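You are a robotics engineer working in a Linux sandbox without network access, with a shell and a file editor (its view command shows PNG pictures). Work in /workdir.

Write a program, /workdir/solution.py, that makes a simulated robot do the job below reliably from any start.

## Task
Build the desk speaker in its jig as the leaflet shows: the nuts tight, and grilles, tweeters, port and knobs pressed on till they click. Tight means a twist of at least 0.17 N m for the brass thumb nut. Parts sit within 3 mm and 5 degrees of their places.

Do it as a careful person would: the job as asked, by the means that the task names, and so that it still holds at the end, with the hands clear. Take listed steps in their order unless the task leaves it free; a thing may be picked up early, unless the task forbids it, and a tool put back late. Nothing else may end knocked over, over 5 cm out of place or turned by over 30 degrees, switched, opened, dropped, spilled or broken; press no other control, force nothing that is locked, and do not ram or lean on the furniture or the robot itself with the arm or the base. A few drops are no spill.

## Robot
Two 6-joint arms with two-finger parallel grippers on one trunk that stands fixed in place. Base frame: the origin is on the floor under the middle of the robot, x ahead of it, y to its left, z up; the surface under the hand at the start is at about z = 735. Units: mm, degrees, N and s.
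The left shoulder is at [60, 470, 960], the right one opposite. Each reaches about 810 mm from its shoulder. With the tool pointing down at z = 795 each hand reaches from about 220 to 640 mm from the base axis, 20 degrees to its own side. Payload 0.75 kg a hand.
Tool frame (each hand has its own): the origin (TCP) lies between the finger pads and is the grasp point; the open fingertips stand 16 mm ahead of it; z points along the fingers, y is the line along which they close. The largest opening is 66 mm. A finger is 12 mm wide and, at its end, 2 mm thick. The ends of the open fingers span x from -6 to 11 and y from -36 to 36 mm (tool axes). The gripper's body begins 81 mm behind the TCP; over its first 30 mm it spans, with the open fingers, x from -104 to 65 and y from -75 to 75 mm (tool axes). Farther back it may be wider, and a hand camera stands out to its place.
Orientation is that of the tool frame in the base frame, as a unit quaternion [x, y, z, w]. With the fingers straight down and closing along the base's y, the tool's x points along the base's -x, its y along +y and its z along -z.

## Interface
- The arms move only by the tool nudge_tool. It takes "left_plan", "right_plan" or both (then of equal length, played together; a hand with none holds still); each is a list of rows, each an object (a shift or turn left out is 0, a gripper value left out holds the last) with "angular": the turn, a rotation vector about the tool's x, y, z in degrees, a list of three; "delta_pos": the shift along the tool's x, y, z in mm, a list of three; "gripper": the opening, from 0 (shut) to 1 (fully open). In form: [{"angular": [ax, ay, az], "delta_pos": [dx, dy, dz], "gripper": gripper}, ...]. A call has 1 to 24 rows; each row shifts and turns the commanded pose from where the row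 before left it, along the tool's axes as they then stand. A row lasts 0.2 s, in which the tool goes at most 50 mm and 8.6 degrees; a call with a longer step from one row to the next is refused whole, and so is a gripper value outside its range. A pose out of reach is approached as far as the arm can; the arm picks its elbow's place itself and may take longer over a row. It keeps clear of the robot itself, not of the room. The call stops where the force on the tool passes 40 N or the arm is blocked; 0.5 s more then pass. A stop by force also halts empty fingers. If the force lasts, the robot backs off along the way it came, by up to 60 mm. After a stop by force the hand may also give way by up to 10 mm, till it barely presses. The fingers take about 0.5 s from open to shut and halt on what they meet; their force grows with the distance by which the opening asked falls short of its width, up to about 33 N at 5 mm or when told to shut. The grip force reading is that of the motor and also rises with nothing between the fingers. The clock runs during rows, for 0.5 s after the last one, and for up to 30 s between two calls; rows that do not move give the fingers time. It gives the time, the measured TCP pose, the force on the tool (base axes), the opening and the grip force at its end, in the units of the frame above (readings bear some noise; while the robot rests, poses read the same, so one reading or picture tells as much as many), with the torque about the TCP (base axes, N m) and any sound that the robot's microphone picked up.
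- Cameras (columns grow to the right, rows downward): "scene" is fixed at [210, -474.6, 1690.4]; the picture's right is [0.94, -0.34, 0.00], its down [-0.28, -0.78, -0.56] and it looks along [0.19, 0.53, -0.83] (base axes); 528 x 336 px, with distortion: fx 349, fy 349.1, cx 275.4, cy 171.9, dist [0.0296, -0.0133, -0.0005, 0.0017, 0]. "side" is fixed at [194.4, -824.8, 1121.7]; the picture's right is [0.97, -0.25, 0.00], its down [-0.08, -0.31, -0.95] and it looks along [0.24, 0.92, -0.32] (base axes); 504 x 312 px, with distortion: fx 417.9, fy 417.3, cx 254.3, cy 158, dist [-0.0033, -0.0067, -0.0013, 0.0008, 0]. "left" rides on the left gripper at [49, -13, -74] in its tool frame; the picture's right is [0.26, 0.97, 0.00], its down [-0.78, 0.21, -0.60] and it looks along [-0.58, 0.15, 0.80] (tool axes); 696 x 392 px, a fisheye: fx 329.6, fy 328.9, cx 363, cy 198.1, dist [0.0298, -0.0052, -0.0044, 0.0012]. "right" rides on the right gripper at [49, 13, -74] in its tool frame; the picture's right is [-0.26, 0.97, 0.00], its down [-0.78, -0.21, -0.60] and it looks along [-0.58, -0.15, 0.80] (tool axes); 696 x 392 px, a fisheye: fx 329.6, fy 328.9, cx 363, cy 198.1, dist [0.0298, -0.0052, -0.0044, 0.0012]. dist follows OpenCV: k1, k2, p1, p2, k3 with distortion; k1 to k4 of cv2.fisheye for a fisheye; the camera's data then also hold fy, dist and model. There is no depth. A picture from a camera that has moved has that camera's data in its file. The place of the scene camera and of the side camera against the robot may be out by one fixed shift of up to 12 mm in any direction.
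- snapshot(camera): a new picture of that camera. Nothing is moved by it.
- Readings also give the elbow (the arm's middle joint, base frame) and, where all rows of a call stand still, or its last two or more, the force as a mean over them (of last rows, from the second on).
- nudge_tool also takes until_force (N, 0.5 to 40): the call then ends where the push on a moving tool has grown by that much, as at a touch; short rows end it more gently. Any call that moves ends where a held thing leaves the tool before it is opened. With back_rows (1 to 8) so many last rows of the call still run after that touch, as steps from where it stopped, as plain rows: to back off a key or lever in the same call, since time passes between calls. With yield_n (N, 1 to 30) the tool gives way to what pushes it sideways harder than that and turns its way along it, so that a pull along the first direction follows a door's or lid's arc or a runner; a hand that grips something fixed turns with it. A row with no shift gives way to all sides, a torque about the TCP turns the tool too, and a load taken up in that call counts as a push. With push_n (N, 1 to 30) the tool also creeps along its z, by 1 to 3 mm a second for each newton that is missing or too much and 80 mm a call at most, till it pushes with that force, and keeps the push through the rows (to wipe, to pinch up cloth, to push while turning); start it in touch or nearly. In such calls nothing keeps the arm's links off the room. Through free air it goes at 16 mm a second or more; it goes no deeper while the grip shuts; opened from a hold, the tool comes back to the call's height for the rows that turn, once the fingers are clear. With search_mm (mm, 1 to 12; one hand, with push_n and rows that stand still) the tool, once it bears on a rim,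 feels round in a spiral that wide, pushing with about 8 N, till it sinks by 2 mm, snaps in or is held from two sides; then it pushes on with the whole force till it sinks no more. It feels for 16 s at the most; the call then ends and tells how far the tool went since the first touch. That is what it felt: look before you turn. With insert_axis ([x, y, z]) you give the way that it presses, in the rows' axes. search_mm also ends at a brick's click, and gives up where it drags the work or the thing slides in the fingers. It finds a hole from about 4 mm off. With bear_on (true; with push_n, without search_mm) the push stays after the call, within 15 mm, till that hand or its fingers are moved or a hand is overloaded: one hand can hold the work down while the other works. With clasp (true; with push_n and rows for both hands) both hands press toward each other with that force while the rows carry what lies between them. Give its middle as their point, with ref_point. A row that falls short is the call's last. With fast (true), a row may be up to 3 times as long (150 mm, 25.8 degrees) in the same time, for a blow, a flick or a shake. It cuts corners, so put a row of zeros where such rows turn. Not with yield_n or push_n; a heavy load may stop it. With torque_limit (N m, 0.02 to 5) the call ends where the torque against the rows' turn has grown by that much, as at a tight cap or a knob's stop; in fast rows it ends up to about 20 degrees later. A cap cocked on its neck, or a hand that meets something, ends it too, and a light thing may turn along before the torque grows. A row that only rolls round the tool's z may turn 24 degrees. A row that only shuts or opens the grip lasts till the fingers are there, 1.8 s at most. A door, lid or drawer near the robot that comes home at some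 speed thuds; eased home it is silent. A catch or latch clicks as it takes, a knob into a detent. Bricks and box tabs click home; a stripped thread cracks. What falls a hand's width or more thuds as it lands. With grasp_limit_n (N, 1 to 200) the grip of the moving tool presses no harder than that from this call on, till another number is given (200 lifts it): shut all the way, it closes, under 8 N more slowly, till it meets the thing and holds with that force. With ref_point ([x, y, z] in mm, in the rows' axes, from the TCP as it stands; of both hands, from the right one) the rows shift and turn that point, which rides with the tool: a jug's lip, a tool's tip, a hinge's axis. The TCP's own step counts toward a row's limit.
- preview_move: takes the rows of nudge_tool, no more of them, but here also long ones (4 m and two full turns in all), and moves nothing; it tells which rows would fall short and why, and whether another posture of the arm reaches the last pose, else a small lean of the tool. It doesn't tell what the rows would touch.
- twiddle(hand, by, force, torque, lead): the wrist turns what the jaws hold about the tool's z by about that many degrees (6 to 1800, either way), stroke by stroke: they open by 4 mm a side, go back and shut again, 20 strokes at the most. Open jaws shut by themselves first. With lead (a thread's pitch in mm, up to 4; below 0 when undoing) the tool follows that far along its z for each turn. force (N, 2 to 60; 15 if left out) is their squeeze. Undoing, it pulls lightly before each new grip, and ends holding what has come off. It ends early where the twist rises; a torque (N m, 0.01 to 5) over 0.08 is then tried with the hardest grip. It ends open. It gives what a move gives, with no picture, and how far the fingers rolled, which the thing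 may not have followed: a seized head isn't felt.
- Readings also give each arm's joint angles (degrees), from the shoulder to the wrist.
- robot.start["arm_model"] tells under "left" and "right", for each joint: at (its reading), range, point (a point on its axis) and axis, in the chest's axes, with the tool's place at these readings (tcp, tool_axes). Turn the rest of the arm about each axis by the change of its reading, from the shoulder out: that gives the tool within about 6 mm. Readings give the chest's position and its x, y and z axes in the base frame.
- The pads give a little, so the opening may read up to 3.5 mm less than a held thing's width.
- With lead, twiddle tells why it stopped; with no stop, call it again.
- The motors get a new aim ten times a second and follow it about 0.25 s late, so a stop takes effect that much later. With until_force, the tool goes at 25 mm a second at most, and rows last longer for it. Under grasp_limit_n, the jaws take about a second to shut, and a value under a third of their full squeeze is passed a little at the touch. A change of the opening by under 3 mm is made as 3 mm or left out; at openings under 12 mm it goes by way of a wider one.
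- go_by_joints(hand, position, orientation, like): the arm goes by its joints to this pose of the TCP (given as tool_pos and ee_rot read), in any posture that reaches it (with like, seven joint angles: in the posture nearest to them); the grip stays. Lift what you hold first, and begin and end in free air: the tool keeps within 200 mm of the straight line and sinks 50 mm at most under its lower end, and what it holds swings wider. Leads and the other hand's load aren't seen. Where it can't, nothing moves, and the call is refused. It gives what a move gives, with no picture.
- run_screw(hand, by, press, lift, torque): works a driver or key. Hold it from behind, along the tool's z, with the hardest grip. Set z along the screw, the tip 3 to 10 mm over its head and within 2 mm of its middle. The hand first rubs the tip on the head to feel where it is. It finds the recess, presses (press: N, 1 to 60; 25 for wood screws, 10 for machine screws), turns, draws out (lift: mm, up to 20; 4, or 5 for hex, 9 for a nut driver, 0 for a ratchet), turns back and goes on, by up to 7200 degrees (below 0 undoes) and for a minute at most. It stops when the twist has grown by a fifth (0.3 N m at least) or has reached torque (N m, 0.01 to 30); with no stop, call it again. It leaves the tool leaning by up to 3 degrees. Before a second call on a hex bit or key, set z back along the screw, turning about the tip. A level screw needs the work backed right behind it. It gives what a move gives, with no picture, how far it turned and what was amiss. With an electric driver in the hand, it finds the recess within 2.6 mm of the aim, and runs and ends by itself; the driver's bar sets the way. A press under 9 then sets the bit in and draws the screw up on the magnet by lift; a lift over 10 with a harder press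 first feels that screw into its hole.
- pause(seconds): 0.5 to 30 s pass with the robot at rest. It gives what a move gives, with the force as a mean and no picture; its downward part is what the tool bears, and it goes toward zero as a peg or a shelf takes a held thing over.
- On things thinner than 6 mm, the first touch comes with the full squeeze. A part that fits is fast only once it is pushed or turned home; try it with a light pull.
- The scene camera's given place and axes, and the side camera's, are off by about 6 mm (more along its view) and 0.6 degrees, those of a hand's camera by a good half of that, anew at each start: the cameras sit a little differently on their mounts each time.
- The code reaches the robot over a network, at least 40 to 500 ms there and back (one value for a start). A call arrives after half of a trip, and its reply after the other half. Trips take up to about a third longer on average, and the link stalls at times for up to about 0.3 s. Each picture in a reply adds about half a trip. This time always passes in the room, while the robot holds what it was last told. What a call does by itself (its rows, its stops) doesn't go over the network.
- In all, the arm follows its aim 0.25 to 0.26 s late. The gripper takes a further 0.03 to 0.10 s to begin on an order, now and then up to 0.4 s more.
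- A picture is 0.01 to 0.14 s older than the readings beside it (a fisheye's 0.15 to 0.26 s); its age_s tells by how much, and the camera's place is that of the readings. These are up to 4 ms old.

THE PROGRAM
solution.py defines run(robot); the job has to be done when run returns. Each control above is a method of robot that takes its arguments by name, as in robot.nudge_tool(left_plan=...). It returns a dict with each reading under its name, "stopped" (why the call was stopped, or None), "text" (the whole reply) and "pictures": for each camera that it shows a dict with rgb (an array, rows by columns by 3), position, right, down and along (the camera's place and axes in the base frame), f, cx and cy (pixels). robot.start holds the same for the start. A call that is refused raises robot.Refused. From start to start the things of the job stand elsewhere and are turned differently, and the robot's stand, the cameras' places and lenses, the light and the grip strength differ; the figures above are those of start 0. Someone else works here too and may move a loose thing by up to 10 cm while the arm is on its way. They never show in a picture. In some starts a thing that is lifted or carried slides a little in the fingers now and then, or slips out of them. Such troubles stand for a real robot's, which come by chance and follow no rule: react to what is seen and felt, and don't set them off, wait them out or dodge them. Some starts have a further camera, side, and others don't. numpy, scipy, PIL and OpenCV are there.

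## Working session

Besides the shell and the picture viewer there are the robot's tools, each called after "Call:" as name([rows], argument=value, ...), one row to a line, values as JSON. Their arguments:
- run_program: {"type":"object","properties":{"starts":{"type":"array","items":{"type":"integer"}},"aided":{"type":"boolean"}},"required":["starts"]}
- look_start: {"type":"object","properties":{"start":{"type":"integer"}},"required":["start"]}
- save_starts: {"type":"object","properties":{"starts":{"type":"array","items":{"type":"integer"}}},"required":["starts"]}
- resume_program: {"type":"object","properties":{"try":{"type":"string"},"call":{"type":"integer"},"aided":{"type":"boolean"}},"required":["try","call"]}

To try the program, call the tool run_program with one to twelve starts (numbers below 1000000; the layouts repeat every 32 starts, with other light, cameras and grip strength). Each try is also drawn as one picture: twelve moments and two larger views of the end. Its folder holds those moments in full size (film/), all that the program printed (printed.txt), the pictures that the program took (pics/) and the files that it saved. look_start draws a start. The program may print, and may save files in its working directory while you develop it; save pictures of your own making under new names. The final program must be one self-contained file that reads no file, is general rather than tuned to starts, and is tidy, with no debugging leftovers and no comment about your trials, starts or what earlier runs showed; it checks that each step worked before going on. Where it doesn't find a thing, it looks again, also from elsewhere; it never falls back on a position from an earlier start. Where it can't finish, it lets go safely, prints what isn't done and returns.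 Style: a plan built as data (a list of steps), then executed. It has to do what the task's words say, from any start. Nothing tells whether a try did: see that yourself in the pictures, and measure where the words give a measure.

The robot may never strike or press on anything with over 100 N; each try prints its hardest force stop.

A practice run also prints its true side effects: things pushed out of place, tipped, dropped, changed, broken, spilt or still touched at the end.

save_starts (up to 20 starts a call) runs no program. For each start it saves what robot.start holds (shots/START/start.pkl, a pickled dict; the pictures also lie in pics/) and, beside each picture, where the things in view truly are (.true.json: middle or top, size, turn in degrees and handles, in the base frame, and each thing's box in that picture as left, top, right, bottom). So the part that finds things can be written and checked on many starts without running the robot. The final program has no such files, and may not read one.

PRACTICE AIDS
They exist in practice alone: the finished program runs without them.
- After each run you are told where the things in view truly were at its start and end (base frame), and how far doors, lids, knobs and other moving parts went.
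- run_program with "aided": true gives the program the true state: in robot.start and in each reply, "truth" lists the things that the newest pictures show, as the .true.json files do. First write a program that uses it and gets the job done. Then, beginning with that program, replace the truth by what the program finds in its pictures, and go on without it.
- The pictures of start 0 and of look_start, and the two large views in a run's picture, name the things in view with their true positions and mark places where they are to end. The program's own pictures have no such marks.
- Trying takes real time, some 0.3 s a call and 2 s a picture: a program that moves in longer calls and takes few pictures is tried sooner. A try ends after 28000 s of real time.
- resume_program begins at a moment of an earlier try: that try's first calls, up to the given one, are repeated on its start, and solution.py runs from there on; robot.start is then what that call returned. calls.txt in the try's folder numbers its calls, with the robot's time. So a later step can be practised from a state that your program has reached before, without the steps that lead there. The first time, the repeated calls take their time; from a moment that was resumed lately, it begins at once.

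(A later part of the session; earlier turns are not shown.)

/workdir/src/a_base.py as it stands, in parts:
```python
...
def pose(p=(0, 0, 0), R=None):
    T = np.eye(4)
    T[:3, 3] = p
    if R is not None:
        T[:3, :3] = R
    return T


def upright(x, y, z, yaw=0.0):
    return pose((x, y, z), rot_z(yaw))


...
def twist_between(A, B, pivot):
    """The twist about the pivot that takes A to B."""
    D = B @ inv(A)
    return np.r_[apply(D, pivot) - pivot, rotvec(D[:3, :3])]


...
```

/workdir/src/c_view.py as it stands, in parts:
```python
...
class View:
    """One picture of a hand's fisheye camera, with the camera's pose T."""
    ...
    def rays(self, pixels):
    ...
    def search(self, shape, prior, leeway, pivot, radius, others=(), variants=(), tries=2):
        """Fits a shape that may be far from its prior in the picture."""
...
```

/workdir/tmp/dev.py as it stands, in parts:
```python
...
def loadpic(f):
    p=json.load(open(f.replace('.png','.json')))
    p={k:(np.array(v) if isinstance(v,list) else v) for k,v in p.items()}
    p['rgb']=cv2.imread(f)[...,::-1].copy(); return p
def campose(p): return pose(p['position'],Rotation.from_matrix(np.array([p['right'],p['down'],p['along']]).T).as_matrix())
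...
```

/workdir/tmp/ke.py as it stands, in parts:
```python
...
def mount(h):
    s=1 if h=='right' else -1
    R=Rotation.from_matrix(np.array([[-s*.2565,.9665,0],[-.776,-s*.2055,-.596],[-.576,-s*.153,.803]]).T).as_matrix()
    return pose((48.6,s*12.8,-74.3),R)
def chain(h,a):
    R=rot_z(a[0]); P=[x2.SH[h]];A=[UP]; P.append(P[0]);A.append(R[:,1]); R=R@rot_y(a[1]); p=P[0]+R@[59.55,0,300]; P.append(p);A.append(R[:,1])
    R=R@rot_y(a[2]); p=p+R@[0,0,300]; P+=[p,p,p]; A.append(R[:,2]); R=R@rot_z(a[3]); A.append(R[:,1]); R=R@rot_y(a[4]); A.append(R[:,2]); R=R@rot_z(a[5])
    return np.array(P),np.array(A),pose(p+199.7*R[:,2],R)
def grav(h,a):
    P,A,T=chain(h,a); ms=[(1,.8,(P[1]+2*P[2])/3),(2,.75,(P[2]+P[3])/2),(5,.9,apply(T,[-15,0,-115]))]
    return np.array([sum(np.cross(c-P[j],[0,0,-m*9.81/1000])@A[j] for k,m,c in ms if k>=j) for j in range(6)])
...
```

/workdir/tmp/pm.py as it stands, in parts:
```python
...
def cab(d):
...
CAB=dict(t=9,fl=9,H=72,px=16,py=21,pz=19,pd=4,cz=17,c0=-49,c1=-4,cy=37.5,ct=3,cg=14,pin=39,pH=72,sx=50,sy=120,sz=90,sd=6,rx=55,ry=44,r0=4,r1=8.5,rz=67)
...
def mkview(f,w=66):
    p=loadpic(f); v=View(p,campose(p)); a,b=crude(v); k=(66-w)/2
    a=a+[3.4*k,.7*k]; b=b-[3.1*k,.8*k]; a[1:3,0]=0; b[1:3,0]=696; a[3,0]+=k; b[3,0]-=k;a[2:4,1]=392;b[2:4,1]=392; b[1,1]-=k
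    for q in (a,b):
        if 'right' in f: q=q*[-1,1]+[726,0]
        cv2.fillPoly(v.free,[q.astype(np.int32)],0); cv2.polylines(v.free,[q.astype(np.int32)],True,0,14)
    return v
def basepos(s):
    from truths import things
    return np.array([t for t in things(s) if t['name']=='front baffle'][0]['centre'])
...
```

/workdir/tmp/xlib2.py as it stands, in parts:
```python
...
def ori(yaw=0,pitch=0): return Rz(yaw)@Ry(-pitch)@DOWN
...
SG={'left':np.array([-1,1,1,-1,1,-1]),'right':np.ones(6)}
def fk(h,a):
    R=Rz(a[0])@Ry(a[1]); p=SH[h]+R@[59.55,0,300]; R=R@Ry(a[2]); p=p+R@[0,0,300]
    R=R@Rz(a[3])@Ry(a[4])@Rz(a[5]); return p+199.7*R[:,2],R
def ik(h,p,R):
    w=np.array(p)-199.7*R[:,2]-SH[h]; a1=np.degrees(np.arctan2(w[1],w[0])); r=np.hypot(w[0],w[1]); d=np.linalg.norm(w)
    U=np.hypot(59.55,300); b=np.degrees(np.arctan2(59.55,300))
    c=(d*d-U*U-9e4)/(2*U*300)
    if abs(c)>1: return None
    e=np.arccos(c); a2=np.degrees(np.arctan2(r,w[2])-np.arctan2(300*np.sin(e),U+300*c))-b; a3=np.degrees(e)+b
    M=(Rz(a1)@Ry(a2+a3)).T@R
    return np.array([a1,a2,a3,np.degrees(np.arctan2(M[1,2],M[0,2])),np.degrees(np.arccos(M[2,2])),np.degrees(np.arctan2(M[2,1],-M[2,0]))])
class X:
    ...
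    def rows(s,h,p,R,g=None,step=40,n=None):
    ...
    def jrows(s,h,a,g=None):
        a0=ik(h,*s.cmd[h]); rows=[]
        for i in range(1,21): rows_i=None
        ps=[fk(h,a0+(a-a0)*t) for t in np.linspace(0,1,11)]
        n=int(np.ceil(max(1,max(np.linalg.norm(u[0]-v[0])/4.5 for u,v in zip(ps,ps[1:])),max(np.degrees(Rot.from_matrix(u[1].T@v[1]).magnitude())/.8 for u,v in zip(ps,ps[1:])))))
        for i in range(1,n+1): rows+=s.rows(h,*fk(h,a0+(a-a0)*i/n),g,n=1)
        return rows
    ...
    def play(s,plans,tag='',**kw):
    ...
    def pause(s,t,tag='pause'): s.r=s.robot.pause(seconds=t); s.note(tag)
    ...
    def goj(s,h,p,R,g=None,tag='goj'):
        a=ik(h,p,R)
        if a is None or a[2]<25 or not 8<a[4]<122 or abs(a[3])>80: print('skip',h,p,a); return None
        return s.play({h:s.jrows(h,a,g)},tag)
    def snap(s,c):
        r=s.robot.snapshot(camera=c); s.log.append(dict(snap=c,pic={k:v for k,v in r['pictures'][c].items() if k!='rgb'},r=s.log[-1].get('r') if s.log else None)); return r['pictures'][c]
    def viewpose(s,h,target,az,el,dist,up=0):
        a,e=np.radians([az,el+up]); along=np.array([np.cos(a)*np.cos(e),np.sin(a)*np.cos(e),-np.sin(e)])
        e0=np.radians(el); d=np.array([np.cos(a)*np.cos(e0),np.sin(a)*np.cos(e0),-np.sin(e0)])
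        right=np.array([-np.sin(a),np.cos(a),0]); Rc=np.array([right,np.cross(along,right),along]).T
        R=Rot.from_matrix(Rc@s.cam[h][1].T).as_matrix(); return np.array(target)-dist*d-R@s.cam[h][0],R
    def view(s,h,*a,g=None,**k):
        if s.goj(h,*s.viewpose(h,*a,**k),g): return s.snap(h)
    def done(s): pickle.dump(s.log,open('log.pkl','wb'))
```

View /workdir/tmp/a.png

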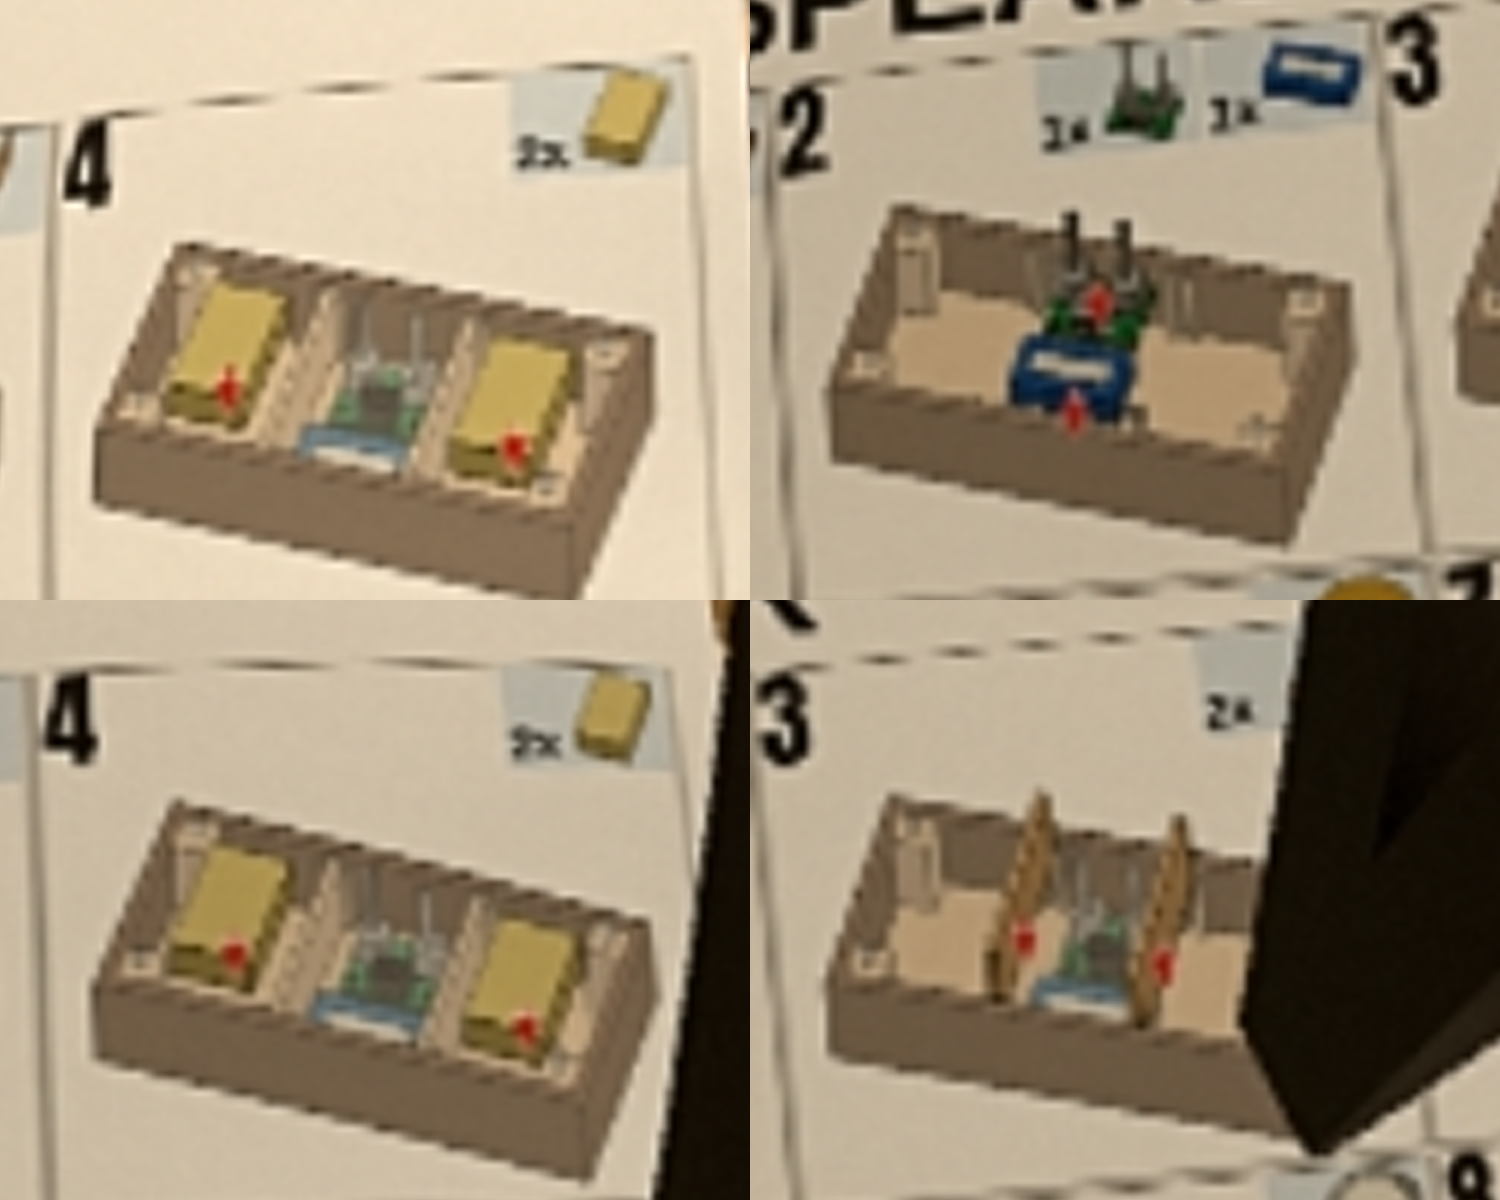

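```bash
cd /workdir/tmp; cat > j1.py <<'E'
import pickle,numpy as np,xlib2 as x
from scipy.spatial.transform import Rotation as Rot
L=pickle.load(open('../runs/005_start0/log.pkl','rb'))
h='left'
prev=None
for e in L[:46]:
    if 'snap' in e: continue
    r=e['r']; qc=x.ik(h,*e['cmd'][h]); qj=np.array(r[h+'_joint angles'])[[0,1,3,4,5,6]]*x.SG[h]
    qp=x.ik(h,np.array(r[h+'_tool_pos']),Rot.from_quat(r[h+'_ee_rot']).as_matrix())
    print(e['tag'][:4],'%.1f'%r['time'],'c-j',qc-qj,'p-j',qp-qj,'F',np.array(r[h+'_force']),np.array(r[h+'_torque']))
print(L[3]['r']['text'])
E
python j1.py
```

```text
 2.0 c-j [-0.04 -1.11  0.72  0.5  -0.3  -0.24] p-j [ 0.02  0.06 -0.08 -0.    0.06 -0.08] F [ 7.6 -2.6  0.7] [0.07 0.11 0.  ]
arri 4.9 c-j [-0.04  0.32  0.14  0.4  -0.66 -0.44] p-j [-0.01  0.06  0.01  0.07 -0.01 -0.05] F [-8.3  5.2  0.3] [-0.14 -0.1   0.  ]
paus 6.5 c-j [-0.04  0.22  0.34  0.3  -0.76 -0.44] p-j [-0.02  0.02  0.06  0.   -0.12 -0.07] F [-7.4  4.9 -0.8] [-0.14 -0.07  0.05]
stai 7.4 c-j [ 0.26  0.42  0.04  0.1  -0.36 -0.04] p-j [ 0.03  0.03 -0.03 -0.03  0.03 -0.07] F [-8.3  6.  -1.1] [-0.14 -0.14  0.01]
stai 8.2 c-j [-0.04  0.22  0.04  0.4  -0.46 -0.24] p-j [ 0.    0.02 -0.03 -0.07 -0.05 -0.02] F [-9.4  4.9 -0.8] [-0.14 -0.11  0.  ]
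stai 9.2 c-j [ 0.16  0.42 -0.26  0.2  -0.16  0.06] p-j [-0.   -0.01 -0.12  0.01  0.06 -0.1 ] F [-6.6  4.2  0.2] [-0.06 -0.01  0.03]
stai 10.1 c-j [ 0.26  0.32 -0.16  0.2  -0.36  0.26] p-j [0.04 0.01 0.   0.02 0.02 0.06] F [-9.1  5.3 -1.2] [-0.1  -0.13  0.03]
stai 11.0 c-j [ 0.06  0.52 -0.46  0.5   0.04  0.06] p-j [ 0.04  0.07 -0.08  0.02  0.08 -0.08] F [-8.5  5.5 -0.3] [-0.13 -0.05  0.06]
stai 11.9 c-j [ 0.16  0.42 -0.26  0.2  -0.26  0.06] p-j [ 0.03 -0.02  0.1  -0.08 -0.11 -0.08] F [-8.1  3.7 -0.9] [-0.11 -0.08  0.03]
stai 12.7 c-j [ 0.06  0.72 -0.56  0.5   0.14  0.06] p-j [-0.03  0.06 -0.04  0.04  0.1   0.02] F [-7.1  4.  -0.3] [-0.04  0.03  0.04]
stai 13.6 c-j [-0.14  0.32 -0.16 -0.   -0.26 -0.14] p-j [-0.04  0.1  -0.1  -0.07  0.13  0.02] F [-4.8  2.2  0.1] [-0.06  0.06  0.02]
stai 14.4 c-j [-0.04 -0.08  0.24 -0.2  -0.46 -0.14] p-j [-0.05  0.02  0.11  0.09 -0.14 -0.1 ] F [ 1.8 -2.5  1.7] [ 0.15  0.11 -0.02]
stai 15.2 c-j [-0.14 -0.48  0.54 -0.   -0.46 -0.34] p-j [-0.05  0.04  0.04  0.03 -0.07 -0.04] F [ 6.2 -1.8  1.5] [ 0.15  0.11 -0.01]
stai 16.3 c-j [-0.24 -0.88  0.34  0.1  -0.16 -0.24] p-j [-0.03  0.05 -0.08 -0.05 -0.02  0.07] F [ 5.9 -3.2 -1.3] [-0.02 -0.11 -0.01]
stai 17.1 c-j [-0.04 -1.28  0.74 -0.2  -0.66 -0.04] p-j [-0.05 -0.08  0.15  0.03 -0.21  0.05] F [ 9.5 -6.3  0.3] [ 0.13  0.13 -0.02]
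stai 18.1 c-j [-0.14 -1.38  0.44 -0.2  -0.16 -0.24] p-j [-0.07 -0.02  0.07  0.04 -0.04  0.03] F [10.8 -7.6 -0.8] [ 0.12  0.1  -0.03]
stai 18.9 c-j [-0.04 -1.38  0.44 -0.2  -0.26 -0.24] p-j [ 0.03 -0.01 -0.08 -0.07  0.02 -0.05] F [10.  -6.7 -0.4] [ 0.14  0.1  -0.04]
stai 19.7 c-j [-0.14 -1.38  0.54 -0.   -0.26 -0.04] p-j [ 0.03  0.01  0.1  -0.12 -0.01 -0.07] F [11.  -6.7 -0.9] [ 0.1   0.08 -0.03]
stai 20.6 c-j [-0.24 -1.28  0.34  0.   -0.16 -0.24] p-j [-0.03  0.01  0.03  0.08 -0.08 -0.03] F [10.4 -6.5 -1.1] [ 0.15  0.12 -0.04]
stai 21.5 c-j [-0.14 -1.28  0.34 -0.2  -0.16 -0.24] p-j [ 0.03 -0.1   0.11 -0.02 -0.25  0.02] F [10.4 -7.1 -0.6] [ 0.11  0.09 -0.06]
stai 22.3 c-j [-0.14 -1.58  0.64 -0.2  -0.56 -0.24] p-j [-0.05 -0.07  0.14  0.08 -0.17 -0.11] F [ 4.9 -3.9 -2.9] [-0.04 -0.14 -0.03]
stai 23.2 c-j [-0.34 -1.48  0.64  0.1  -0.46 -0.24] p-j [-0.03 -0.14  0.21 -0.01 -0.2  -0.12] F [ 9.7 -6.1 -0.8] [ 0.13  0.08 -0.03]
stai 24.0 c-j [ 0.06 -0.98  0.24  0.1  -0.16  0.16] p-j [ 0.03  0.04  0.06 -0.07 -0.12 -0.03] F [ 2.9 -2.4 -1.4] [-0.1  -0.11 -0.02]
stai 24.8 c-j [ 0.16 -0.58 -0.16  0.2  -0.26 -0.04] p-j [-0.04 -0.04  0.13  0.   -0.23 -0.04] F [-4.7  2.3 -2.8] [-0.13 -0.1   0.02]
stai 25.7 c-j [ 0.06 -0.18 -0.36  0.3  -0.26 -0.14] p-j [-0.04 -0.04  0.14  0.   -0.21 -0.13] F [-5.7  3.1 -2.1] [-0.11 -0.07  0.05]
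stai 26.5 c-j [-0.04  0.22 -0.56  0.5   0.04 -0.14] p-j [-0.04  0.02 -0.    0.07 -0.06 -0.11] F [-7.7  4.5 -0.7] [-0.15 -0.12  0.01]
stai 27.4 c-j [ 0.16  0.22 -0.06  0.2  -0.36  0.26] p-j [-0.04 -0.01  0.    0.05 -0.12 -0.1 ] F [-8.9  5.5 -0.1] [-0.16 -0.11  0.04]
paus 29.0 c-j [ 0.16  0.22  0.04  0.2  -0.36  0.26] p-j [-0.01  0.05 -0.02  0.05 -0.05 -0.08] F [-6.8  3.5  0.1] [-0.11 -0.07  0.04]
rand 29.8 c-j [-0.02 -0.81 -0.44 -0.22 -0.64  0.04] p-j [-0.02  0.01  0.    0.08 -0.12 -0.19] F [-1.   1.  -1.6] [ 0.15  0.1  -0.01]
paus 31.0 c-j [-0.02 -0.81 -0.34 -0.22 -0.24  0.14] p-j [-0.03 -0.02  0.12 -0.03 -0.1  -0.06] F [ 2.1 -1.7 -1.9] [ 0.13  0.1  -0.04]
rand 31.8 c-j [-0.1   0.51  0.32  0.36  0.1  -0.24] p-j [-0.05 -0.06  0.03  0.02 -0.09  0.02] F [ 1.2 -0.8  0.7] [-0.15 -0.13  0.  ]
rand 32.6 c-j [ 0.15 -1.01  0.26  0.22 -0.19  0.12] p-j [-0.03  0.01 -0.1   0.02 -0.05 -0.13] F [ 7.4 -4.3 -1.1] [-0.07  0.01  0.05]
rand 33.5 c-j [ 0.06  0.38  0.33 -0.1  -0.64  0.05] p-j [-0.05  0.1  -0.05  0.03  0.07 -0.02] F [-3.3  2.9  0.9] [ 0.06  0.04 -0.03]
paus 34.6 c-j [ 0.06  0.28  0.23  0.1  -0.34 -0.15] p-j [-0.02  0.02 -0.13  0.07  0.04 -0.13] F [ 2.1 -0.5  1. ] [0.17 0.12 0.  ]
rand 35.4 c-j [ 0.05 -1.35  0.65  0.22 -0.17  0.27] p-j [ 0.07  0.08 -0.02 -0.06  0.01 -0.01] F [10.2 -7.6 -1.6] [-0.1 -0.1  0. ]
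rand 36.5 c-j [ 0.16 -1.51 -0.07  0.09 -0.81 -0.16] p-j [ 0.02  0.02 -0.04  0.01  0.01 -0.09] F [ 1.  -0.6 -4.5] [0.08 0.07 0.04]
rand 37.3 c-j [ 0.26 -1.42  0.64  0.23 -0.11  0.3 ] p-j [-0.02 -0.04  0.01  0.11 -0.07 -0.05] F [ 7.8 -5.9 -1.8] [-0.08 -0.13  0.  ]
paus 38.5 c-j [ 0.26 -1.32  0.64  0.23 -0.21  0.3 ] p-j [ 0.02  0.04  0.03  0.07 -0.05 -0.  ] F [ 8.4 -4.6 -0.4] [-0.11 -0.14  0.05]
rand 39.5 c-j [ 0.25  0.32  0.33  0.05 -0.17  0.3 ] p-j [ 0.03 -0.05  0.02 -0.05 -0.07 -0.13] F [-2.8  1.  -0.1] [-0.11 -0.07  0.01]
rand 40.3 c-j [ 0.15 -1.16  0.71 -0.26 -0.13  0.32] p-j [-0.03  0.05 -0.09 -0.05  0.   -0.04] F [ 7.8 -4.4 -1.4] [-0.04 -0.12 -0.01]
rand 41.4 c-j [ 0.03 -1.18 -0.49  0.22 -0.5  -0.38] p-j [-0.02 -0.    0.05 -0.04 -0.19 -0.01] F [ 1.8 -1.2 -4.6] [ 0.1   0.08 -0.05]
paus 42.5 c-j [ 0.03 -1.18 -0.39  0.32 -0.4  -0.38] p-j [-0.04 -0.06  0.13  0.09 -0.12 -0.02] F [ 1.1 -1.1 -3.1] [ 0.11  0.12 -0.05]
rand 43.5 c-j [-0.05  0.22  0.71 -0.25 -0.34  0.12] p-j [ 0.04 -0.04  0.18 -0.03 -0.18  0.03] F [0.2 0.4 2.4] [ 0.06  0.02 -0.02]
rand 44.3 c-j [-0.12  0.15  0.9   0.27 -0.14 -0.14] p-j [ 0.04 -0.02  0.08 -0.02 -0.11 -0.07] F [-0.9  0.2  2.7] [-0.12 -0.1   0.04]
rand 45.2 c-j [ 0.14 -1.36  0.64 -0.17  0.08 -0.17] p-j [ 0.01  0.01 -0.01  0.08  0.02 -0.07] F [ 8.9 -6.2 -2.1] [-0.07 -0.14  0.01]
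paus 46.3 c-j [ 0.14 -1.26  0.54 -0.17 -0.02 -0.17] p-j [ 0.04 -0.    0.06 -0.04 -0.17 -0.11] F [ 9.  -6.  -1.6] [-0.01 -0.08 -0.05]
time: 7.4
left_tool_pos: [480.9, 202.2, 902.3]
left_ee_rot: [0.261, 0.965, 0.003, -0.002]
left_force: [-8.3, 6.0, -1.1]
left_torque: [-0.14, -0.14, 0.01]
left_width: 66.0
left_grip_force: 0.0
left_joint angles: [32.6, 32.3, 0.0, 73.1, -0.3, 74.9, 2.3]
left_elbow: [237.0, 356.8, 1181.9]
right_tool_pos: [475.8, -255.1, 897.8]
right_ee_rot: [-0.256, 0.967, 0.005, -0.004]
right_force: [-7.5, -3.9, -1.3]
right_torque: [0.02, -0.16, -0.02]
right_width: 66.0
right_grip_force: 0.1
right_joint angles: [27.0, 26.7, 0.0, 83.6, 0.8, 70.1, -2.9]
right_elbow: [227.0, -384.9, 1201.1]
left joints allow a turn about the tool's z of: [170.0, -170.0]
right joints allow a turn about the tool's z of: [170.0, -170.0]
chest position: [0.0, -0.0, 960.1]
chest axes: [[1.0, 0.0, 0.0], [0.0, 1.0, 0.0], [0.0, 0.0, 1.0]]
```

```bash
cd /workdir/tmp; cat > t1.py <<'E'
from dev import *
def tri(obs):
    A=np.zeros((3,3));b=np.zeros(3)
    for f,px in obs:
        p=loadpic(f'../runs/004_start0/pics/{f}.png'); v=View(p,campose(p)); d=v.rays(np.array([695,391.])-px); M=np.eye(3)-np.outer(d,d); A+=M; b+=M@v.eye; print(v.eye,d)
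    return np.linalg.solve(A,b)
print(tri([('009_right',(277,135)),('007_right',(387,113)),('014_right',(352,55))]))
print(tri([('009_right',(275,333)),('007_right',(393,312)),('014_right',(375,243)),('016_right',(345,135))]))
print(tri([('005_right',(297,199)),('012_right',(315,85))]))
E
python t1.py
```

```text
[ 506.7 -288.1 1007.7] [ 0.93  0.2  -0.29]
[ 501.  -185.2 1009.2] [ 0.95 -0.14 -0.27]
[ 455.7 -216.3  946.4] [ 1.   -0.04 -0.08]
[ 794.15 -227.84  921.45]
[ 506.7 -288.1 1007.7] [ 0.59  0.24 -0.77]
[ 501.  -185.2 1009.2] [ 0.63 -0.12 -0.76]
[ 455.7 -216.3  946.4] [ 0.79 -0.07 -0.6 ]
[ 436.1 -243.8  929.2] [ 0.85  0.03 -0.52]
[ 681.62 -228.17  780.84]
[ 496.9  -83.3 1038.3] [ 0.87  0.16 -0.46]
[446.8 -78.6 965.9] [ 0.99  0.09 -0.15]
[702.59 -50.71 929.26]
```

```bash
cd /workdir; cat tmp/xlib2.py > solution.py; cat >> solution.py <<'E'
def run(robot):
    x=X(robot)
    B=np.array([t for t in robot.start['truth'] if t['name']=='front baffle'][0]['centre']); C=B+[70,-328,20]
    try:
        if abs(B[1]-458)<5 and abs(B[0]-410)<5:
            x.goj('right',[500,-230,1000],ori(0,50))
            for tgt,az,el,d in (((794,-228,921),0,15,125),((794,-228,921),12,18,110),((794,-40,921),25,10,150),((685,-228,785),0,35,130)):
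                p,R=x.viewpose('right',tgt,az,el,d+70,up=-15); x.goj('right',p,R)
                x.view('right',tgt,az,el,d,up=-15); x.goj('right',p,R)
            x.goj('right',[450,-300,1000],ori(0,20))
            return
        x.play({'right':x.jrows('right',ik('right',[400,-400,950],ori(20)))})
        h='left'; P=np.array([C[0]+10,C[1]+70,870]); R=ori(-30,15)
        x.goj(h,P+[0,0,60],R); x.goj(h,P,R); x.snap(h); x.pause(.5); x.snap(h); x.pause(2); x.snap(h)
        for d in [(0,0,-1)]*4+[(0,1,0)]*4+[(1,0,0)]*4:
            P=P+d; x.play({h:x.rows(h,P,R)+[{}]},'step'); x.snap(h)
        rng=np.random.default_rng(3); a0=ik(h,P,R); amp=np.array([.3,1.3,.7,.4,.4,.4])
        for i in range(10):
            a=a0+(rng.normal(0,.5,6) if i>3 else 0); rows=[]
            for k in (1,-.85,.7,-.55,.4,-.25,.12,0):
                rows+=x.rows(h,*fk(h,a+k*amp*(1 if i%2 else -1)),n=1)+([{}] if i%4>1 else [])
            x.play({h:rows+[{}]},'dither'); x.snap(h)
    finally: x.done()
E
```

```text
(no output)
```

Call:
run_program(starts=[0,5,16], aided=true)

```text
start 0: the program ran to its end; ended at 15 s after 12 calls; force stops 0; side effects: none; picture: runs/006_start0/film.png
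truly, at the start (base frame, mm): battery pack middle [319.0, 266.0, 744.0], turned 20.0 degrees; control amplifier middle [321.0, 65.0, 775.0], turned -80.0 degrees; ply divider middle [548.0, 385.0, 770.0], turned -90.0 degrees; damping pad middle [545.0, 579.0, 749.0], turned 102.0 degrees; ply divider middle [592.0, 385.0, 770.0], turned -90.0 degrees; damping pad middle [541.0, 491.0, 749.0], turned -81.0 degrees; front baffle middle [410.0, 458.0, 759.0], turned -90.0 degrees; full range driver middle [528.0, -330.0, 751.0], turned -145.0 degrees; full range driver middle [341.0, -150.0, 751.0], turned -66.0 degrees; brass thumb nut middle [355.0, -9.0, 741.0], turned -10.0 degrees; brass thumb nut middle [402.0, -45.0, 741.0], turned -98.0 degrees; brass thumb nut middle [403.0, -278.0, 741.0], turned 38.0 degrees; brass thumb nut middle [344.0, -84.0, 741.0], turned -163.0 degrees; driver grille middle [301.0, -252.0, 742.0], turned -19.0 degrees; driver grille middle [458.0, -125.0, 742.0], turned 176.0 degrees; small tweeter middle [500.0, -223.0, 747.0], turned -67.0 degrees
truly, at the end (base frame, mm): battery pack middle [319.0, 266.0, 744.0], turned 20.0 degrees; control amplifier middle [321.0, 65.0, 775.0], turned -80.0 degrees; ply divider middle [548.0, 385.0, 770.0], turned -90.0 degrees; damping pad middle [545.0, 579.0, 749.0], turned 102.0 degrees; ply divider middle [592.0, 385.0, 770.0], turned -90.0 degrees; damping pad middle [541.0, 491.0, 749.0], turned -81.0 degrees; front baffle middle [410.0, 458.0, 759.0], turned -90.0 degrees; full range driver middle [528.0, -330.0, 751.0], turned -145.0 degrees; full range driver middle [341.0, -150.0, 751.0], turned -66.0 degrees; brass thumb nut middle [355.0, -9.0, 741.0], turned -10.0 degrees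; brass thumb nut middle [402.0, -45.0, 741.0], turned -98.0 degrees; brass thumb nut middle [403.0, -278.0, 741.0], turned 38.0 degrees; brass thumb nut middle [344.0, -84.0, 741.0], turned -163.0 degrees; driver grille middle [301.0, -252.0, 742.0], turned -19.0 degrees; driver grille middle [458.0, -125.0, 742.0], turned 176.0 degrees; small tweeter middle [500.0, -223.0, 747.0], turned -67.0 degrees
skip right [ 762.76 -229.2   950.22] [ 23.94  63.23  21.55 -26.26  47.41  18.52]
skip right [ 779.19 -232.37  947.17] None
skip right [741.68 -65.72 951.72] None

start 5: the program ran to its end; ended at 54 s after 52 calls; force stops 0; side effects: none; picture: runs/006_start5/film.png
truly, at the start (base frame, mm): battery pack middle [395.0, 128.0, 744.0], turned 147.0 degrees; control amplifier middle [344.0, 0.0, 775.0], turned 95.0 degrees; ply divider middle [598.0, 285.0, 770.0], turned -90.0 degrees; damping pad middle [612.0, 474.0, 749.0], turned 99.0 degrees; ply divider middle [642.0, 285.0, 770.0], turned -90.0 degrees; damping pad middle [603.0, 395.0, 749.0], turned -79.0 degrees; front baffle middle [460.0, 358.0, 759.0], turned -90.0 degrees; full range driver middle [417.0, -80.0, 751.0], turned -93.0 degrees; full range driver middle [484.0, -206.0, 751.0], turned 82.0 degrees; brass thumb nut middle [429.0, 62.0, 741.0], turned -2.0 degrees; brass thumb nut middle [577.0, -216.0, 741.0], turned -62.0 degrees; brass thumb nut middle [422.0, 9.0, 741.0], turned 76.0 degrees; brass thumb nut middle [511.0, -270.0, 741.0], turned 51.0 degrees; driver grille middle [394.0, -161.0, 742.0], turned 25.0 degrees; driver grille middle [604.0, -392.0, 742.0], turned -176.0 degrees; small tweeter middle [454.0, -334.0, 747.0], turned 25.0 degrees
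truly, at the end (base frame, mm): battery pack middle [395.0, 128.0, 744.0], turned 147.0 degrees; control amplifier middle [344.0, 0.0, 775.0], turned 95.0 degrees; ply divider middle [598.0, 285.0, 770.0], turned -90.0 degrees; damping pad middle [612.0, 474.0, 749.0], turned 99.0 degrees; ply divider middle [642.0, 285.0, 770.0], turned -90.0 degrees; damping pad middle [603.0, 395.0, 749.0], turned -79.0 degrees; front baffle middle [460.0, 358.0, 759.0], turned -90.0 degrees; full range driver middle [417.0, -80.0, 751.0], turned -93.0 degrees; full range driver middle [484.0, -206.0, 751.0], turned 82.0 degrees; brass thumb nut middle [429.0, 62.0, 741.0], turned -2.0 degrees; brass thumb nut middle [577.0, -216.0, 741.0], turned -62.0 degrees; brass thumb nut middle [422.0, 9.0, 741.0], turned 76.0 degrees; brass thumb nut middle [511.0, -270.0, 741.0], turned 51.0 degrees; driver grille middle [394.0, -161.0, 742.0], turned 25.0 degrees; driver grille middle [604.0, -392.0, 742.0], turned -176.0 degrees; small tweeter middle [454.0, -334.0, 747.0], turned 25.0 degrees

start 16: the program ran to its end; ended at 59 s after 51 calls; force stops 0; side effects: none; picture: runs/006_start16/film.png
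truly, at the start (base frame, mm): battery pack middle [357.0, 44.0, 744.0], turned -6.0 degrees; control amplifier middle [336.0, -33.0, 775.0], turned 164.0 degrees; ply divider middle [548.0, 185.0, 770.0], turned -90.0 degrees; damping pad middle [544.0, 387.0, 749.0], turned -104.0 degrees; ply divider middle [592.0, 185.0, 770.0], turned -90.0 degrees; damping pad middle [545.0, 297.0, 749.0], turned -84.0 degrees; front baffle middle [410.0, 258.0, 759.0], turned -90.0 degrees; full range driver middle [586.0, -457.0, 751.0], turned -72.0 degrees; full range driver middle [374.0, -366.0, 751.0], turned 37.0 degrees; brass thumb nut middle [353.0, -125.0, 741.0], turned 148.0 degrees; brass thumb nut middle [495.0, -268.0, 741.0], turned -100.0 degrees; brass thumb nut middle [515.0, -418.0, 741.0], turned 60.0 degrees; brass thumb nut middle [451.0, -381.0, 741.0], turned 143.0 degrees; driver grille middle [328.0, -512.0, 742.0], turned 7.0 degrees; driver grille middle [583.0, -536.0, 742.0], turned 2.0 degrees; small tweeter middle [349.0, -263.0, 747.0], turned 156.0 degrees
truly, at the end (base frame, mm): battery pack middle [357.0, 44.0, 744.0], turned -6.0 degrees; control amplifier middle [336.0, -33.0, 775.0], turned 164.0 degrees; ply divider middle [548.0, 185.0, 770.0], turned -90.0 degrees; damping pad middle [544.0, 387.0, 749.0], turned -104.0 degrees; ply divider middle [592.0, 185.0, 770.0], turned -90.0 degrees; damping pad middle [545.0, 297.0, 749.0], turned -84.0 degrees; front baffle middle [410.0, 258.0, 759.0], turned -90.0 degrees; full range driver middle [586.0, -457.0, 751.0], turned -72.0 degrees; full range driver middle [374.0, -366.0, 751.0], turned 37.0 degrees; brass thumb nut middle [353.0, -125.0, 741.0], turned 148.0 degrees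; brass thumb nut middle [495.0, -268.0, 741.0], turned -100.0 degrees; brass thumb nut middle [515.0, -418.0, 741.0], turned 60.0 degrees; brass thumb nut middle [451.0, -381.0, 741.0], turned 143.0 degrees; driver grille middle [328.0, -512.0, 742.0], turned 7.0 degrees; driver grille middle [583.0, -536.0, 742.0], turned 2.0 degrees; small tweeter middle [349.0, -263.0, 747.0], turned 156.0 degrees
skip left [490.   0. 930.] None
```

```bash
cd /workdir/tmp; cat > j2.py <<'E'
from pm import *
import xlib2 as x
from ke import mount
CAB.update(H=69.7,pH=69.7,fl=8.8,pz=17.7,cz=16.3,c0=-48.2,c1=-3.8,cy=36.7,ct=2.8,cg=14.4,pin=39.3,sz=87,sd=5,ry=42,r0=3.4,r1=8.5,rz=66.9)
sh=cab(CAB)
for s in (5,):
    L=pickle.load(open(f'../runs/006_start{s}/log.pkl','rb')); fs=sorted(glob.glob(f'../runs/006_start{s}/pics/*_left.png'))[1:]
    B=basepos(s); W=upright(B[0]+70,B[1]-328,734.3); k=0; T=None; h='left'; ref=None
    for e in L:
        if 'snap' not in e: last=e; continue
        v=mkview(fs[k]); k+=1
        f=v.search(sh,W,[15,15,15,5,5,5],v.eye,40) if T is None else v.fit(sh,T,[15,15,15,5,5,5],v.eye,reaches=(6,3,2,2)); T=f.T
        r=last['r']; Tr=pose(r[h+'_tool_pos'],Rotation.from_quat(r[h+'_ee_rot']).as_matrix()); Tc=pose(*last['cmd'][h]); Ts=v.T@inv(mount(h)); Tt=W@inv(T)@Ts
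        if ref is None: ref=inv(Tt)@Ts
        Tt=Tt@ref
        q=[x.ik(h,A[:3,3],A[:3,:3]) for A in (Tc,Tr,Ts,Tt)]
        print(last['tag'][:4],'cmd',Tc[:3,3]-W[:3,3],'read-c',(Tr-Tc)[:3,3].round(1),'snap-c',(Ts-Tc)[:3,3].round(1),'true-snap',twist_between(Ts,Tt,Ts[:3,3]).round(1),'c-snap',q[0]-q[2],'%.2f'%f.share)
E
python j2.py
```

```text
goj cmd [ 10.   70.  135.7] read-c [ 1.1 -0.6  7.1] snap-c [1.1 0.2 7.2] true-snap [-0. -0.  0. -0. -0. -0.] c-snap [-0.26  0.63  0.13  0.62 -0.22 -0.1 ] 0.85
paus cmd [ 10.   70.  135.7] read-c [ 1.  -0.5  5.9] snap-c [1.2 0.2 6.8] true-snap [-0.3  0.1 -6.1 -0.  -0.1  0. ] c-snap [-0.27  0.58  0.15  0.62 -0.21 -0.12] 0.85
paus cmd [ 10.   70.  135.7] read-c [ 0.7 -0.3  4.9] snap-c [0.7 0.4 5.7] true-snap [-0.3  0.  -5.9 -0.  -0.1  0. ] c-snap [-0.24  0.58 -0.04  0.59 -0.09 -0.09] 0.85
step cmd [ 10.   70.  134.7] read-c [ 0.9 -0.5  5.4] snap-c [0.8 0.1 5.9] true-snap [ 0.   0.1 -5.7  0.  -0.   0. ] c-snap [-0.23  0.59 -0.04  0.6  -0.06 -0.08] 0.86
step cmd [ 10.   70.  133.7] read-c [ 1.  -0.4  5.4] snap-c [0.8 0.2 5.8] true-snap [-0.3  0.1 -5.9 -0.  -0.1  0. ] c-snap [-0.24  0.46  0.2   0.61 -0.31 -0.13] 0.84
step cmd [ 10.   70.  132.7] read-c [ 0.8 -0.4  3.4] snap-c [0.5 0.3 4.2] true-snap [-0.3  0.2 -6.2 -0.  -0.1  0.1] c-snap [-0.22  0.33  0.18  0.59 -0.31 -0.11] 0.84
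step cmd [ 10.   70.  131.7] read-c [ 0.9 -0.5  4.2] snap-c [0.6 0.2 5. ] true-snap [-0.2  0.1 -6.1 -0.  -0.1  0. ] c-snap [-0.22  0.36  0.26  0.59 -0.38 -0.12] 0.84
step cmd [ 10.   71.  131.7] read-c [ 0.5 -1.5  2.9] snap-c [ 0.5 -0.7  3.7] true-snap [-0.3  0.1 -6.1 -0.  -0.1  0. ] c-snap [-0.14  0.16  0.38  0.57 -0.31 -0.04] 0.83
step cmd [ 10.   72.  131.7] read-c [ 0.  -2.3  1.2] snap-c [-0.1 -1.3  1.9] true-snap [-0.1  0.1 -6.  -0.  -0.1  0.1] c-snap [-0.06 -0.    0.37  0.56 -0.26 -0.01] 0.84
step cmd [ 10.   73.  131.7] read-c [-1.2 -2.3 -1.2] snap-c [-1.  -1.4 -0.6] true-snap [-0.3  0.1 -5.9 -0.1 -0.1  0.1] c-snap [ 0.01 -0.19  0.29  0.54 -0.27 -0.04] 0.83
step cmd [ 10.   74.  131.7] read-c [-1.5 -2.8 -2.4] snap-c [-1.5 -2.2 -1.9] true-snap [-0.3  0.3 -6.1 -0.  -0.1  0.1] c-snap [ 0.1  -0.36  0.38  0.51 -0.27  0.04] 0.82
step cmd [ 11.   74.  131.7] read-c [-2.5 -2.7 -2.6] snap-c [-2.6 -2.1 -2. ] true-snap [-0.3  0.4 -6.2 -0.1 -0.1  0.1] c-snap [ 0.17 -0.14 -0.06  0.49 -0.08  0.07] 0.83
step cmd [ 12.   74.  131.7] read-c [-2.8 -1.6 -2.7] snap-c [-2.9 -1.3 -1.9] true-snap [-0.3  0.5 -6.2 -0.1 -0.1  0.1] c-snap [ 0.13  0.04 -0.39  0.45  0.04  0.04] 0.83
step cmd [ 13.   74.  131.7] read-c [-3.3 -1.6 -1.1] snap-c [-3.2 -1.1 -0.4] true-snap [-0.4  0.2 -6.2 -0.1 -0.1  0. ] c-snap [ 0.14  0.26 -0.51  0.44  0.01  0.03] 0.84
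step cmd [ 14.   74.  131.7] read-c [-3.2 -2.1  0. ] snap-c [-3.4 -1.3  0.8] true-snap [-0.3  0.1 -6.2 -0.1 -0.1  0.1] c-snap [ 0.16  0.48 -0.72  0.45  0.15  0.02] 0.85
dith cmd [ 14.   74.  131.7] read-c [-2.5 -1.3  0.3] snap-c [-2.6 -0.8  1.3] true-snap [-0.1  0.1 -6.5 -0.1 -0.1  0.1] c-snap [ 0.07  0.36 -0.4   0.46 -0.11 -0.27] 0.84
dith cmd [ 14.   74.  131.7] read-c [-2.4 -0.8 -2.9] snap-c [-2.5  0.  -2.4] true-snap [-0.1  0.4 -6.  -0.1 -0.1  0. ] c-snap [ 0.02  0.03 -0.44  0.43 -0.03 -0.12] 0.84
dith cmd [ 14.   74.  131.7] read-c [-1.3 -0.5 -5.4] snap-c [-1.4  0.3 -5. ] true-snap [-0.2  0.3 -6.  -0.1 -0.1  0. ] c-snap [-0.05 -0.34 -0.26  0.36  0.14 -0.05] 0.83
dith cmd [ 14.   74.  131.7] read-c [-2.3 -1.3 -2.2] snap-c [-2.2 -0.9 -1.2] true-snap [-0.3  0.5 -6.2 -0.1 -0.1  0. ] c-snap [ 0.06 -0.1   0.03  0.44 -0.35 -0.01] 0.86
dith cmd [ 21.35  80.88 144.16] read-c [ -1.8  -0.2 -11.8] snap-c [ -1.9   0.4 -11.2] true-snap [ 0.1  0.4 -6.  -0.1 -0.   0. ] c-snap [-0.05 -0.93 -0.24  0.45  0.21  0.01] 0.86
dith cmd [ 12.09  68.48 135.71] read-c [-2.7 -0.8 -4.1] snap-c [-2.6 -0.  -3.4] true-snap [-0.5  0.5 -6.7 -0.1 -0.1  0.1] c-snap [ 0.01 -0.06 -0.44  0.5   0.02 -0.2 ] 0.81
dith cmd [ 14.33  71.1  138.19] read-c [-0.9  0.6 -4.9] snap-c [-0.9  1.4 -4.3] true-snap [-0.3  0.2 -6.1 -0.1 -0.1  0. ] c-snap [-0.11 -0.19 -0.4   0.21  0.13 -0.24] 0.85
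dith cmd [ 17.89  80.47 132.55] read-c [-1.8 -0.3 -7.4] snap-c [-1.7  0.2 -6.7] true-snap [-0.2  0.3 -6.3 -0.1 -0.   0. ] c-snap [-0.01 -0.45 -0.34  0.31  0.23 -0.11] 0.86
dith cmd [  9.69  75.58 123.15] read-c [-1.  -0.6 -3.7] snap-c [-1.   0.  -2.9] true-snap [-0.2  0.3 -6.2 -0.1 -0.1  0.1] c-snap [-0.09 -0.09 -0.38  0.49  0.31 -0.12] 0.84
dith cmd [ 10.26  72.13 130.59] read-c [-1.5  0.9 -9.7] snap-c [-1.5  1.6 -8.9] true-snap [-0.6  0.4 -6.4 -0.2 -0.2  0.1] c-snap [-0.16 -0.5  -0.66  0.4   0.52 -0.13] 0.83
```

```bash
cd /workdir/tmp; cat > j3.py <<'E'
from dev import *
import xlib2 as x
from ke import chain,grav
D={}
for run in glob.glob('../runs/00[456]_start*'):
    try: L=pickle.load(open(run+'/log.pkl','rb'))
    except: continue
    for e in L:
        if 'snap' in e: continue
        r=e['r']
        for h in ('left','right'):
            qc=x.ik(h,*e['cmd'][h]); q=x.ik(h,np.array(r[h+'_tool_pos']),Rotation.from_quat(r[h+'_ee_rot']).as_matrix())
            if qc is None or q is None or np.abs(qc-q).max()>4: continue
            P,A,T=chain(h,q); J=np.vstack([np.cross(A,T[:3,3]-P).T/1000,A.T])
            tau=-J.T@np.r_[r[h+'_force'],r[h+'_torque']]
            D.setdefault((run[8:],h),[]).append(np.r_[qc-q,tau,grav(h,q),q])
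for k,v in sorted(D.items()):
    v=np.array(v)
    if len(v)<25 or v[:,1].std()<.2: continue
    print(k,len(v))
    for j in range(6):
        X=np.c_[v[:,6+j],v[:,12+j] if j in(1,2,3,4) else 0*v[:,0],np.ones(len(v))]; c=np.linalg.lstsq(X,v[:,j],rcond=None)[0]
        print('  j',j,'e= %.3f tau + %.3f g + %.2f'%tuple(c),'res %.3f'%(X@c-v[:,j]).std(),'tau range',np.percentile(v[:,6+j],[5,95]),'e',np.percentile(v[:,j],[5,95]),'g %.2f'%v[:,12+j].mean())
E
python j3.py
```

```text
Traceback (most recent call last):
  File "/workdir/tmp/j3.py", line 12, in <module>
    qc=x.ik(h,*e['cmd'][h]); q=x.ik(h,np.array(r[h+'_tool_pos']),Rotation.from_quat(r[h+'_ee_rot']).as_matrix())
               ~~~~~~~~^^^
TypeError: tuple indices must be integers or slices, not str
```

```bash
cd /workdir/tmp; sed -i 's/00\[456\]/00[56]/' j3.py; python j3.py
```

```text
('005_start0', 'left') 109
  j 0 e= 0.042 tau + 0.000 g + 0.01 res 0.131 tau range [-0.47  0.41] e [-0.2   0.22] g 0.00
  j 1 e= 0.131 tau + 0.021 g + -0.63 res 0.774 tau range [-1.69  1.1 ] e [-1.64  0.49] g 8.34
  j 2 e= 0.164 tau + 0.192 g + -0.60 res 0.329 tau range [-3.05  3.1 ] e [-0.59  0.83] g 3.81
  j 3 e= 0.826 tau + -0.506 g + 0.08 res 0.267 tau range [-0.17  0.2 ] e [-0.25  0.61] g 0.01
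  j 4 e= 0.001 tau + -0.773 g + -0.08 res 0.302 tau range [-1.92  2.26] e [-0.87  0.18] g 0.26
  j 5 e= 1.144 tau + 0.000 g + 0.00 res 0.293 tau range [-0.06  0.05] e [-0.45  0.36] g 0.00
('005_start0', 'right') 109
  j 0 e= 0.055 tau + 0.000 g + 0.14 res 0.250 tau range [-0.39  0.51] e [-0.17  0.63] g 0.00
  j 1 e= 0.020 tau + 0.215 g + -2.11 res 0.670 tau range [-1.47  1.12] e [-1.43  0.5 ] g 7.69
  j 2 e= 0.194 tau + -0.374 g + 1.32 res 0.292 tau range [-2.87  2.95] e [-0.91  0.64] g 3.73
  j 3 e= 1.175 tau + 1.960 g + -0.74 res 0.290 tau range [-0.18  0.22] e [-1.24 -0.29] g -0.04
  j 4 e= -0.071 tau + -1.010 g + 0.31 res 0.248 tau range [-1.7   1.97] e [-0.45  0.5 ] g 0.25
  j 5 e= -0.634 tau + 0.000 g + 0.38 res 0.325 tau range [-0.07  0.08] e [-0.12  0.99] g 0.00
('005_start16', 'left') 104
  j 0 e= 0.027 tau + 0.000 g + -0.07 res 0.172 tau range [-0.52  0.4 ] e [-0.4   0.16] g 0.00
  j 1 e= 0.084 tau + 0.088 g + -0.80 res 0.757 tau range [-1.83  0.98] e [-1.18  0.9 ] g 8.33
  j 2 e= 0.172 tau + 0.175 g + -1.26 res 0.352 tau range [-2.95  3.05] e [-1.36  0.2 ] g 3.83
  j 3 e= 0.597 tau + -0.249 g + 0.68 res 0.239 tau range [-0.17  0.17] e [0.31 1.04] g 0.01
  j 4 e= -0.047 tau + -0.620 g + 0.45 res 0.350 tau range [-1.88  2.28] e [-0.24  0.98] g 0.27
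  j 5 e= 1.529 tau + 0.000 g + -0.20 res 0.254 tau range [-0.06  0.07] e [-0.61  0.3 ] g -0.00
('005_start16', 'right') 104
  j 0 e= 0.002 tau + 0.000 g + -0.06 res 0.156 tau range [-0.48  0.55] e [-0.42  0.19] g 0.00
  j 1 e= 0.284 tau + -0.236 g + 1.36 res 0.678 tau range [-1.37  1.1 ] e [-1.73  0.34] g 7.80
  j 2 e= 0.141 tau + 0.559 g + -1.84 res 0.426 tau range [-2.33  2.68] e [-0.54  1.04] g 3.74
  j 3 e= 0.949 tau + -1.859 g + 0.11 res 0.259 tau range [-0.15  0.19] e [-0.26  0.62] g -0.03
  j 4 e= -0.087 tau + -0.883 g + -0.14 res 0.377 tau range [-1.41  1.77] e [-0.92  0.21] g 0.26
  j 5 e= 0.747 tau + 0.000 g + -0.13 res 0.265 tau range [-0.05  0.06] e [-0.55  0.27] g 0.00
('005_start5', 'left') 105
  j 0 e= 0.119 tau + 0.000 g + -0.00 res 0.164 tau range [-0.48  0.47] e [-0.26  0.23] g 0.00
  j 1 e= 0.102 tau + 0.045 g + -0.70 res 0.785 tau range [-1.78  1.03] e [-1.5   0.58] g 8.39
  j 2 e= 0.182 tau + 0.288 g + -1.19 res 0.262 tau range [-2.81  2.99] e [-0.77  0.6 ] g 3.82
  j 3 e= 0.642 tau + -1.266 g + 0.58 res 0.218 tau range [-0.18  0.17] e [0.2  0.91] g 0.01
  j 4 e= -0.073 tau + -0.656 g + 0.11 res 0.245 tau range [-1.79  2.26] e [-0.49  0.39] g 0.26
  j 5 e= 2.016 tau + 0.000 g + -0.19 res 0.280 tau range [-0.06  0.06] e [-0.68  0.26] g -0.00
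('005_start5', 'right') 105
  j 0 e= -0.046 tau + 0.000 g + 0.00 res 0.117 tau range [-0.46  0.55] e [-0.19  0.2 ] g 0.00
  j 1 e= 0.088 tau + 0.115 g + -1.46 res 0.682 tau range [-1.22  0.77] e [-1.55  0.4 ] g 7.81
  j 2 e= 0.187 tau + 0.416 g + -1.52 res 0.195 tau range [-2.69  2.66] e [-0.63  0.59] g 3.73
  j 3 e= 0.899 tau + 0.323 g + -0.56 res 0.260 tau range [-0.19  0.2 ] e [-0.96 -0.13] g -0.03
  j 4 e= -0.068 tau + -0.875 g + 0.11 res 0.277 tau range [-1.63  1.84] e [-0.64  0.4 ] g 0.26
  j 5 e= 0.723 tau + 0.000 g + 0.19 res 0.270 tau range [-0.05  0.05] e [-0.25  0.58] g 0.00
('006_start16', 'left') 26
  j 0 e= 0.103 tau + 0.000 g + -0.05 res 0.132 tau range [-0.4   0.58] e [-0.23  0.17] g 0.00
  j 1 e= -0.126 tau + -0.763 g + 6.89 res 0.505 tau range [-1.91  1.8 ] e [-1.78  0.04] g 10.19
  j 2 e= -0.032 tau + 4.488 g + -17.19 res 1.365 tau range [-2.92  3.45] e [-0.82  3.26] g 4.04
  j 3 e= 0.176 tau + 8.014 g + 1.09 res 0.100 tau range [-0.15  0.16] e [0.18 0.48] g -0.10
  j 4 e= 0.132 tau + -3.671 g + 0.29 res 0.788 tau range [-2.73  3.54] e [-2.16  0.36] g 0.29
  j 5 e= 0.177 tau + 0.000 g + 0.08 res 0.153 tau range [-0.02  0.04] e [-0.13  0.37] g 0.00
('006_start5', 'left') 27
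  j 0 e= 0.080 tau + 0.000 g + -0.02 res 0.143 tau range [-0.36  0.45] e [-0.22  0.2 ] g 0.00
  j 1 e= 0.070 tau + -0.141 g + 1.13 res 0.401 tau range [-1.49  1.53] e [-0.85  0.36] g 9.50
  j 2 e= 0.144 tau + 1.372 g + -5.18 res 0.253 tau range [-3.18  2.09] e [-0.25  0.8 ] g 3.99
  j 3 e= 0.117 tau + 7.628 g + 0.81 res 0.113 tau range [-0.13  0.2 ] e [0.24 0.69] g -0.04
  j 4 e= 0.021 tau + -1.689 g + 0.16 res 0.200 tau range [-2.17  1.26] e [-0.62  0.02] g 0.31
  j 5 e= -0.246 tau + 0.000 g + -0.04 res 0.129 tau range [-0.03  0.04] e [-0.19  0.14] g -0.00
```

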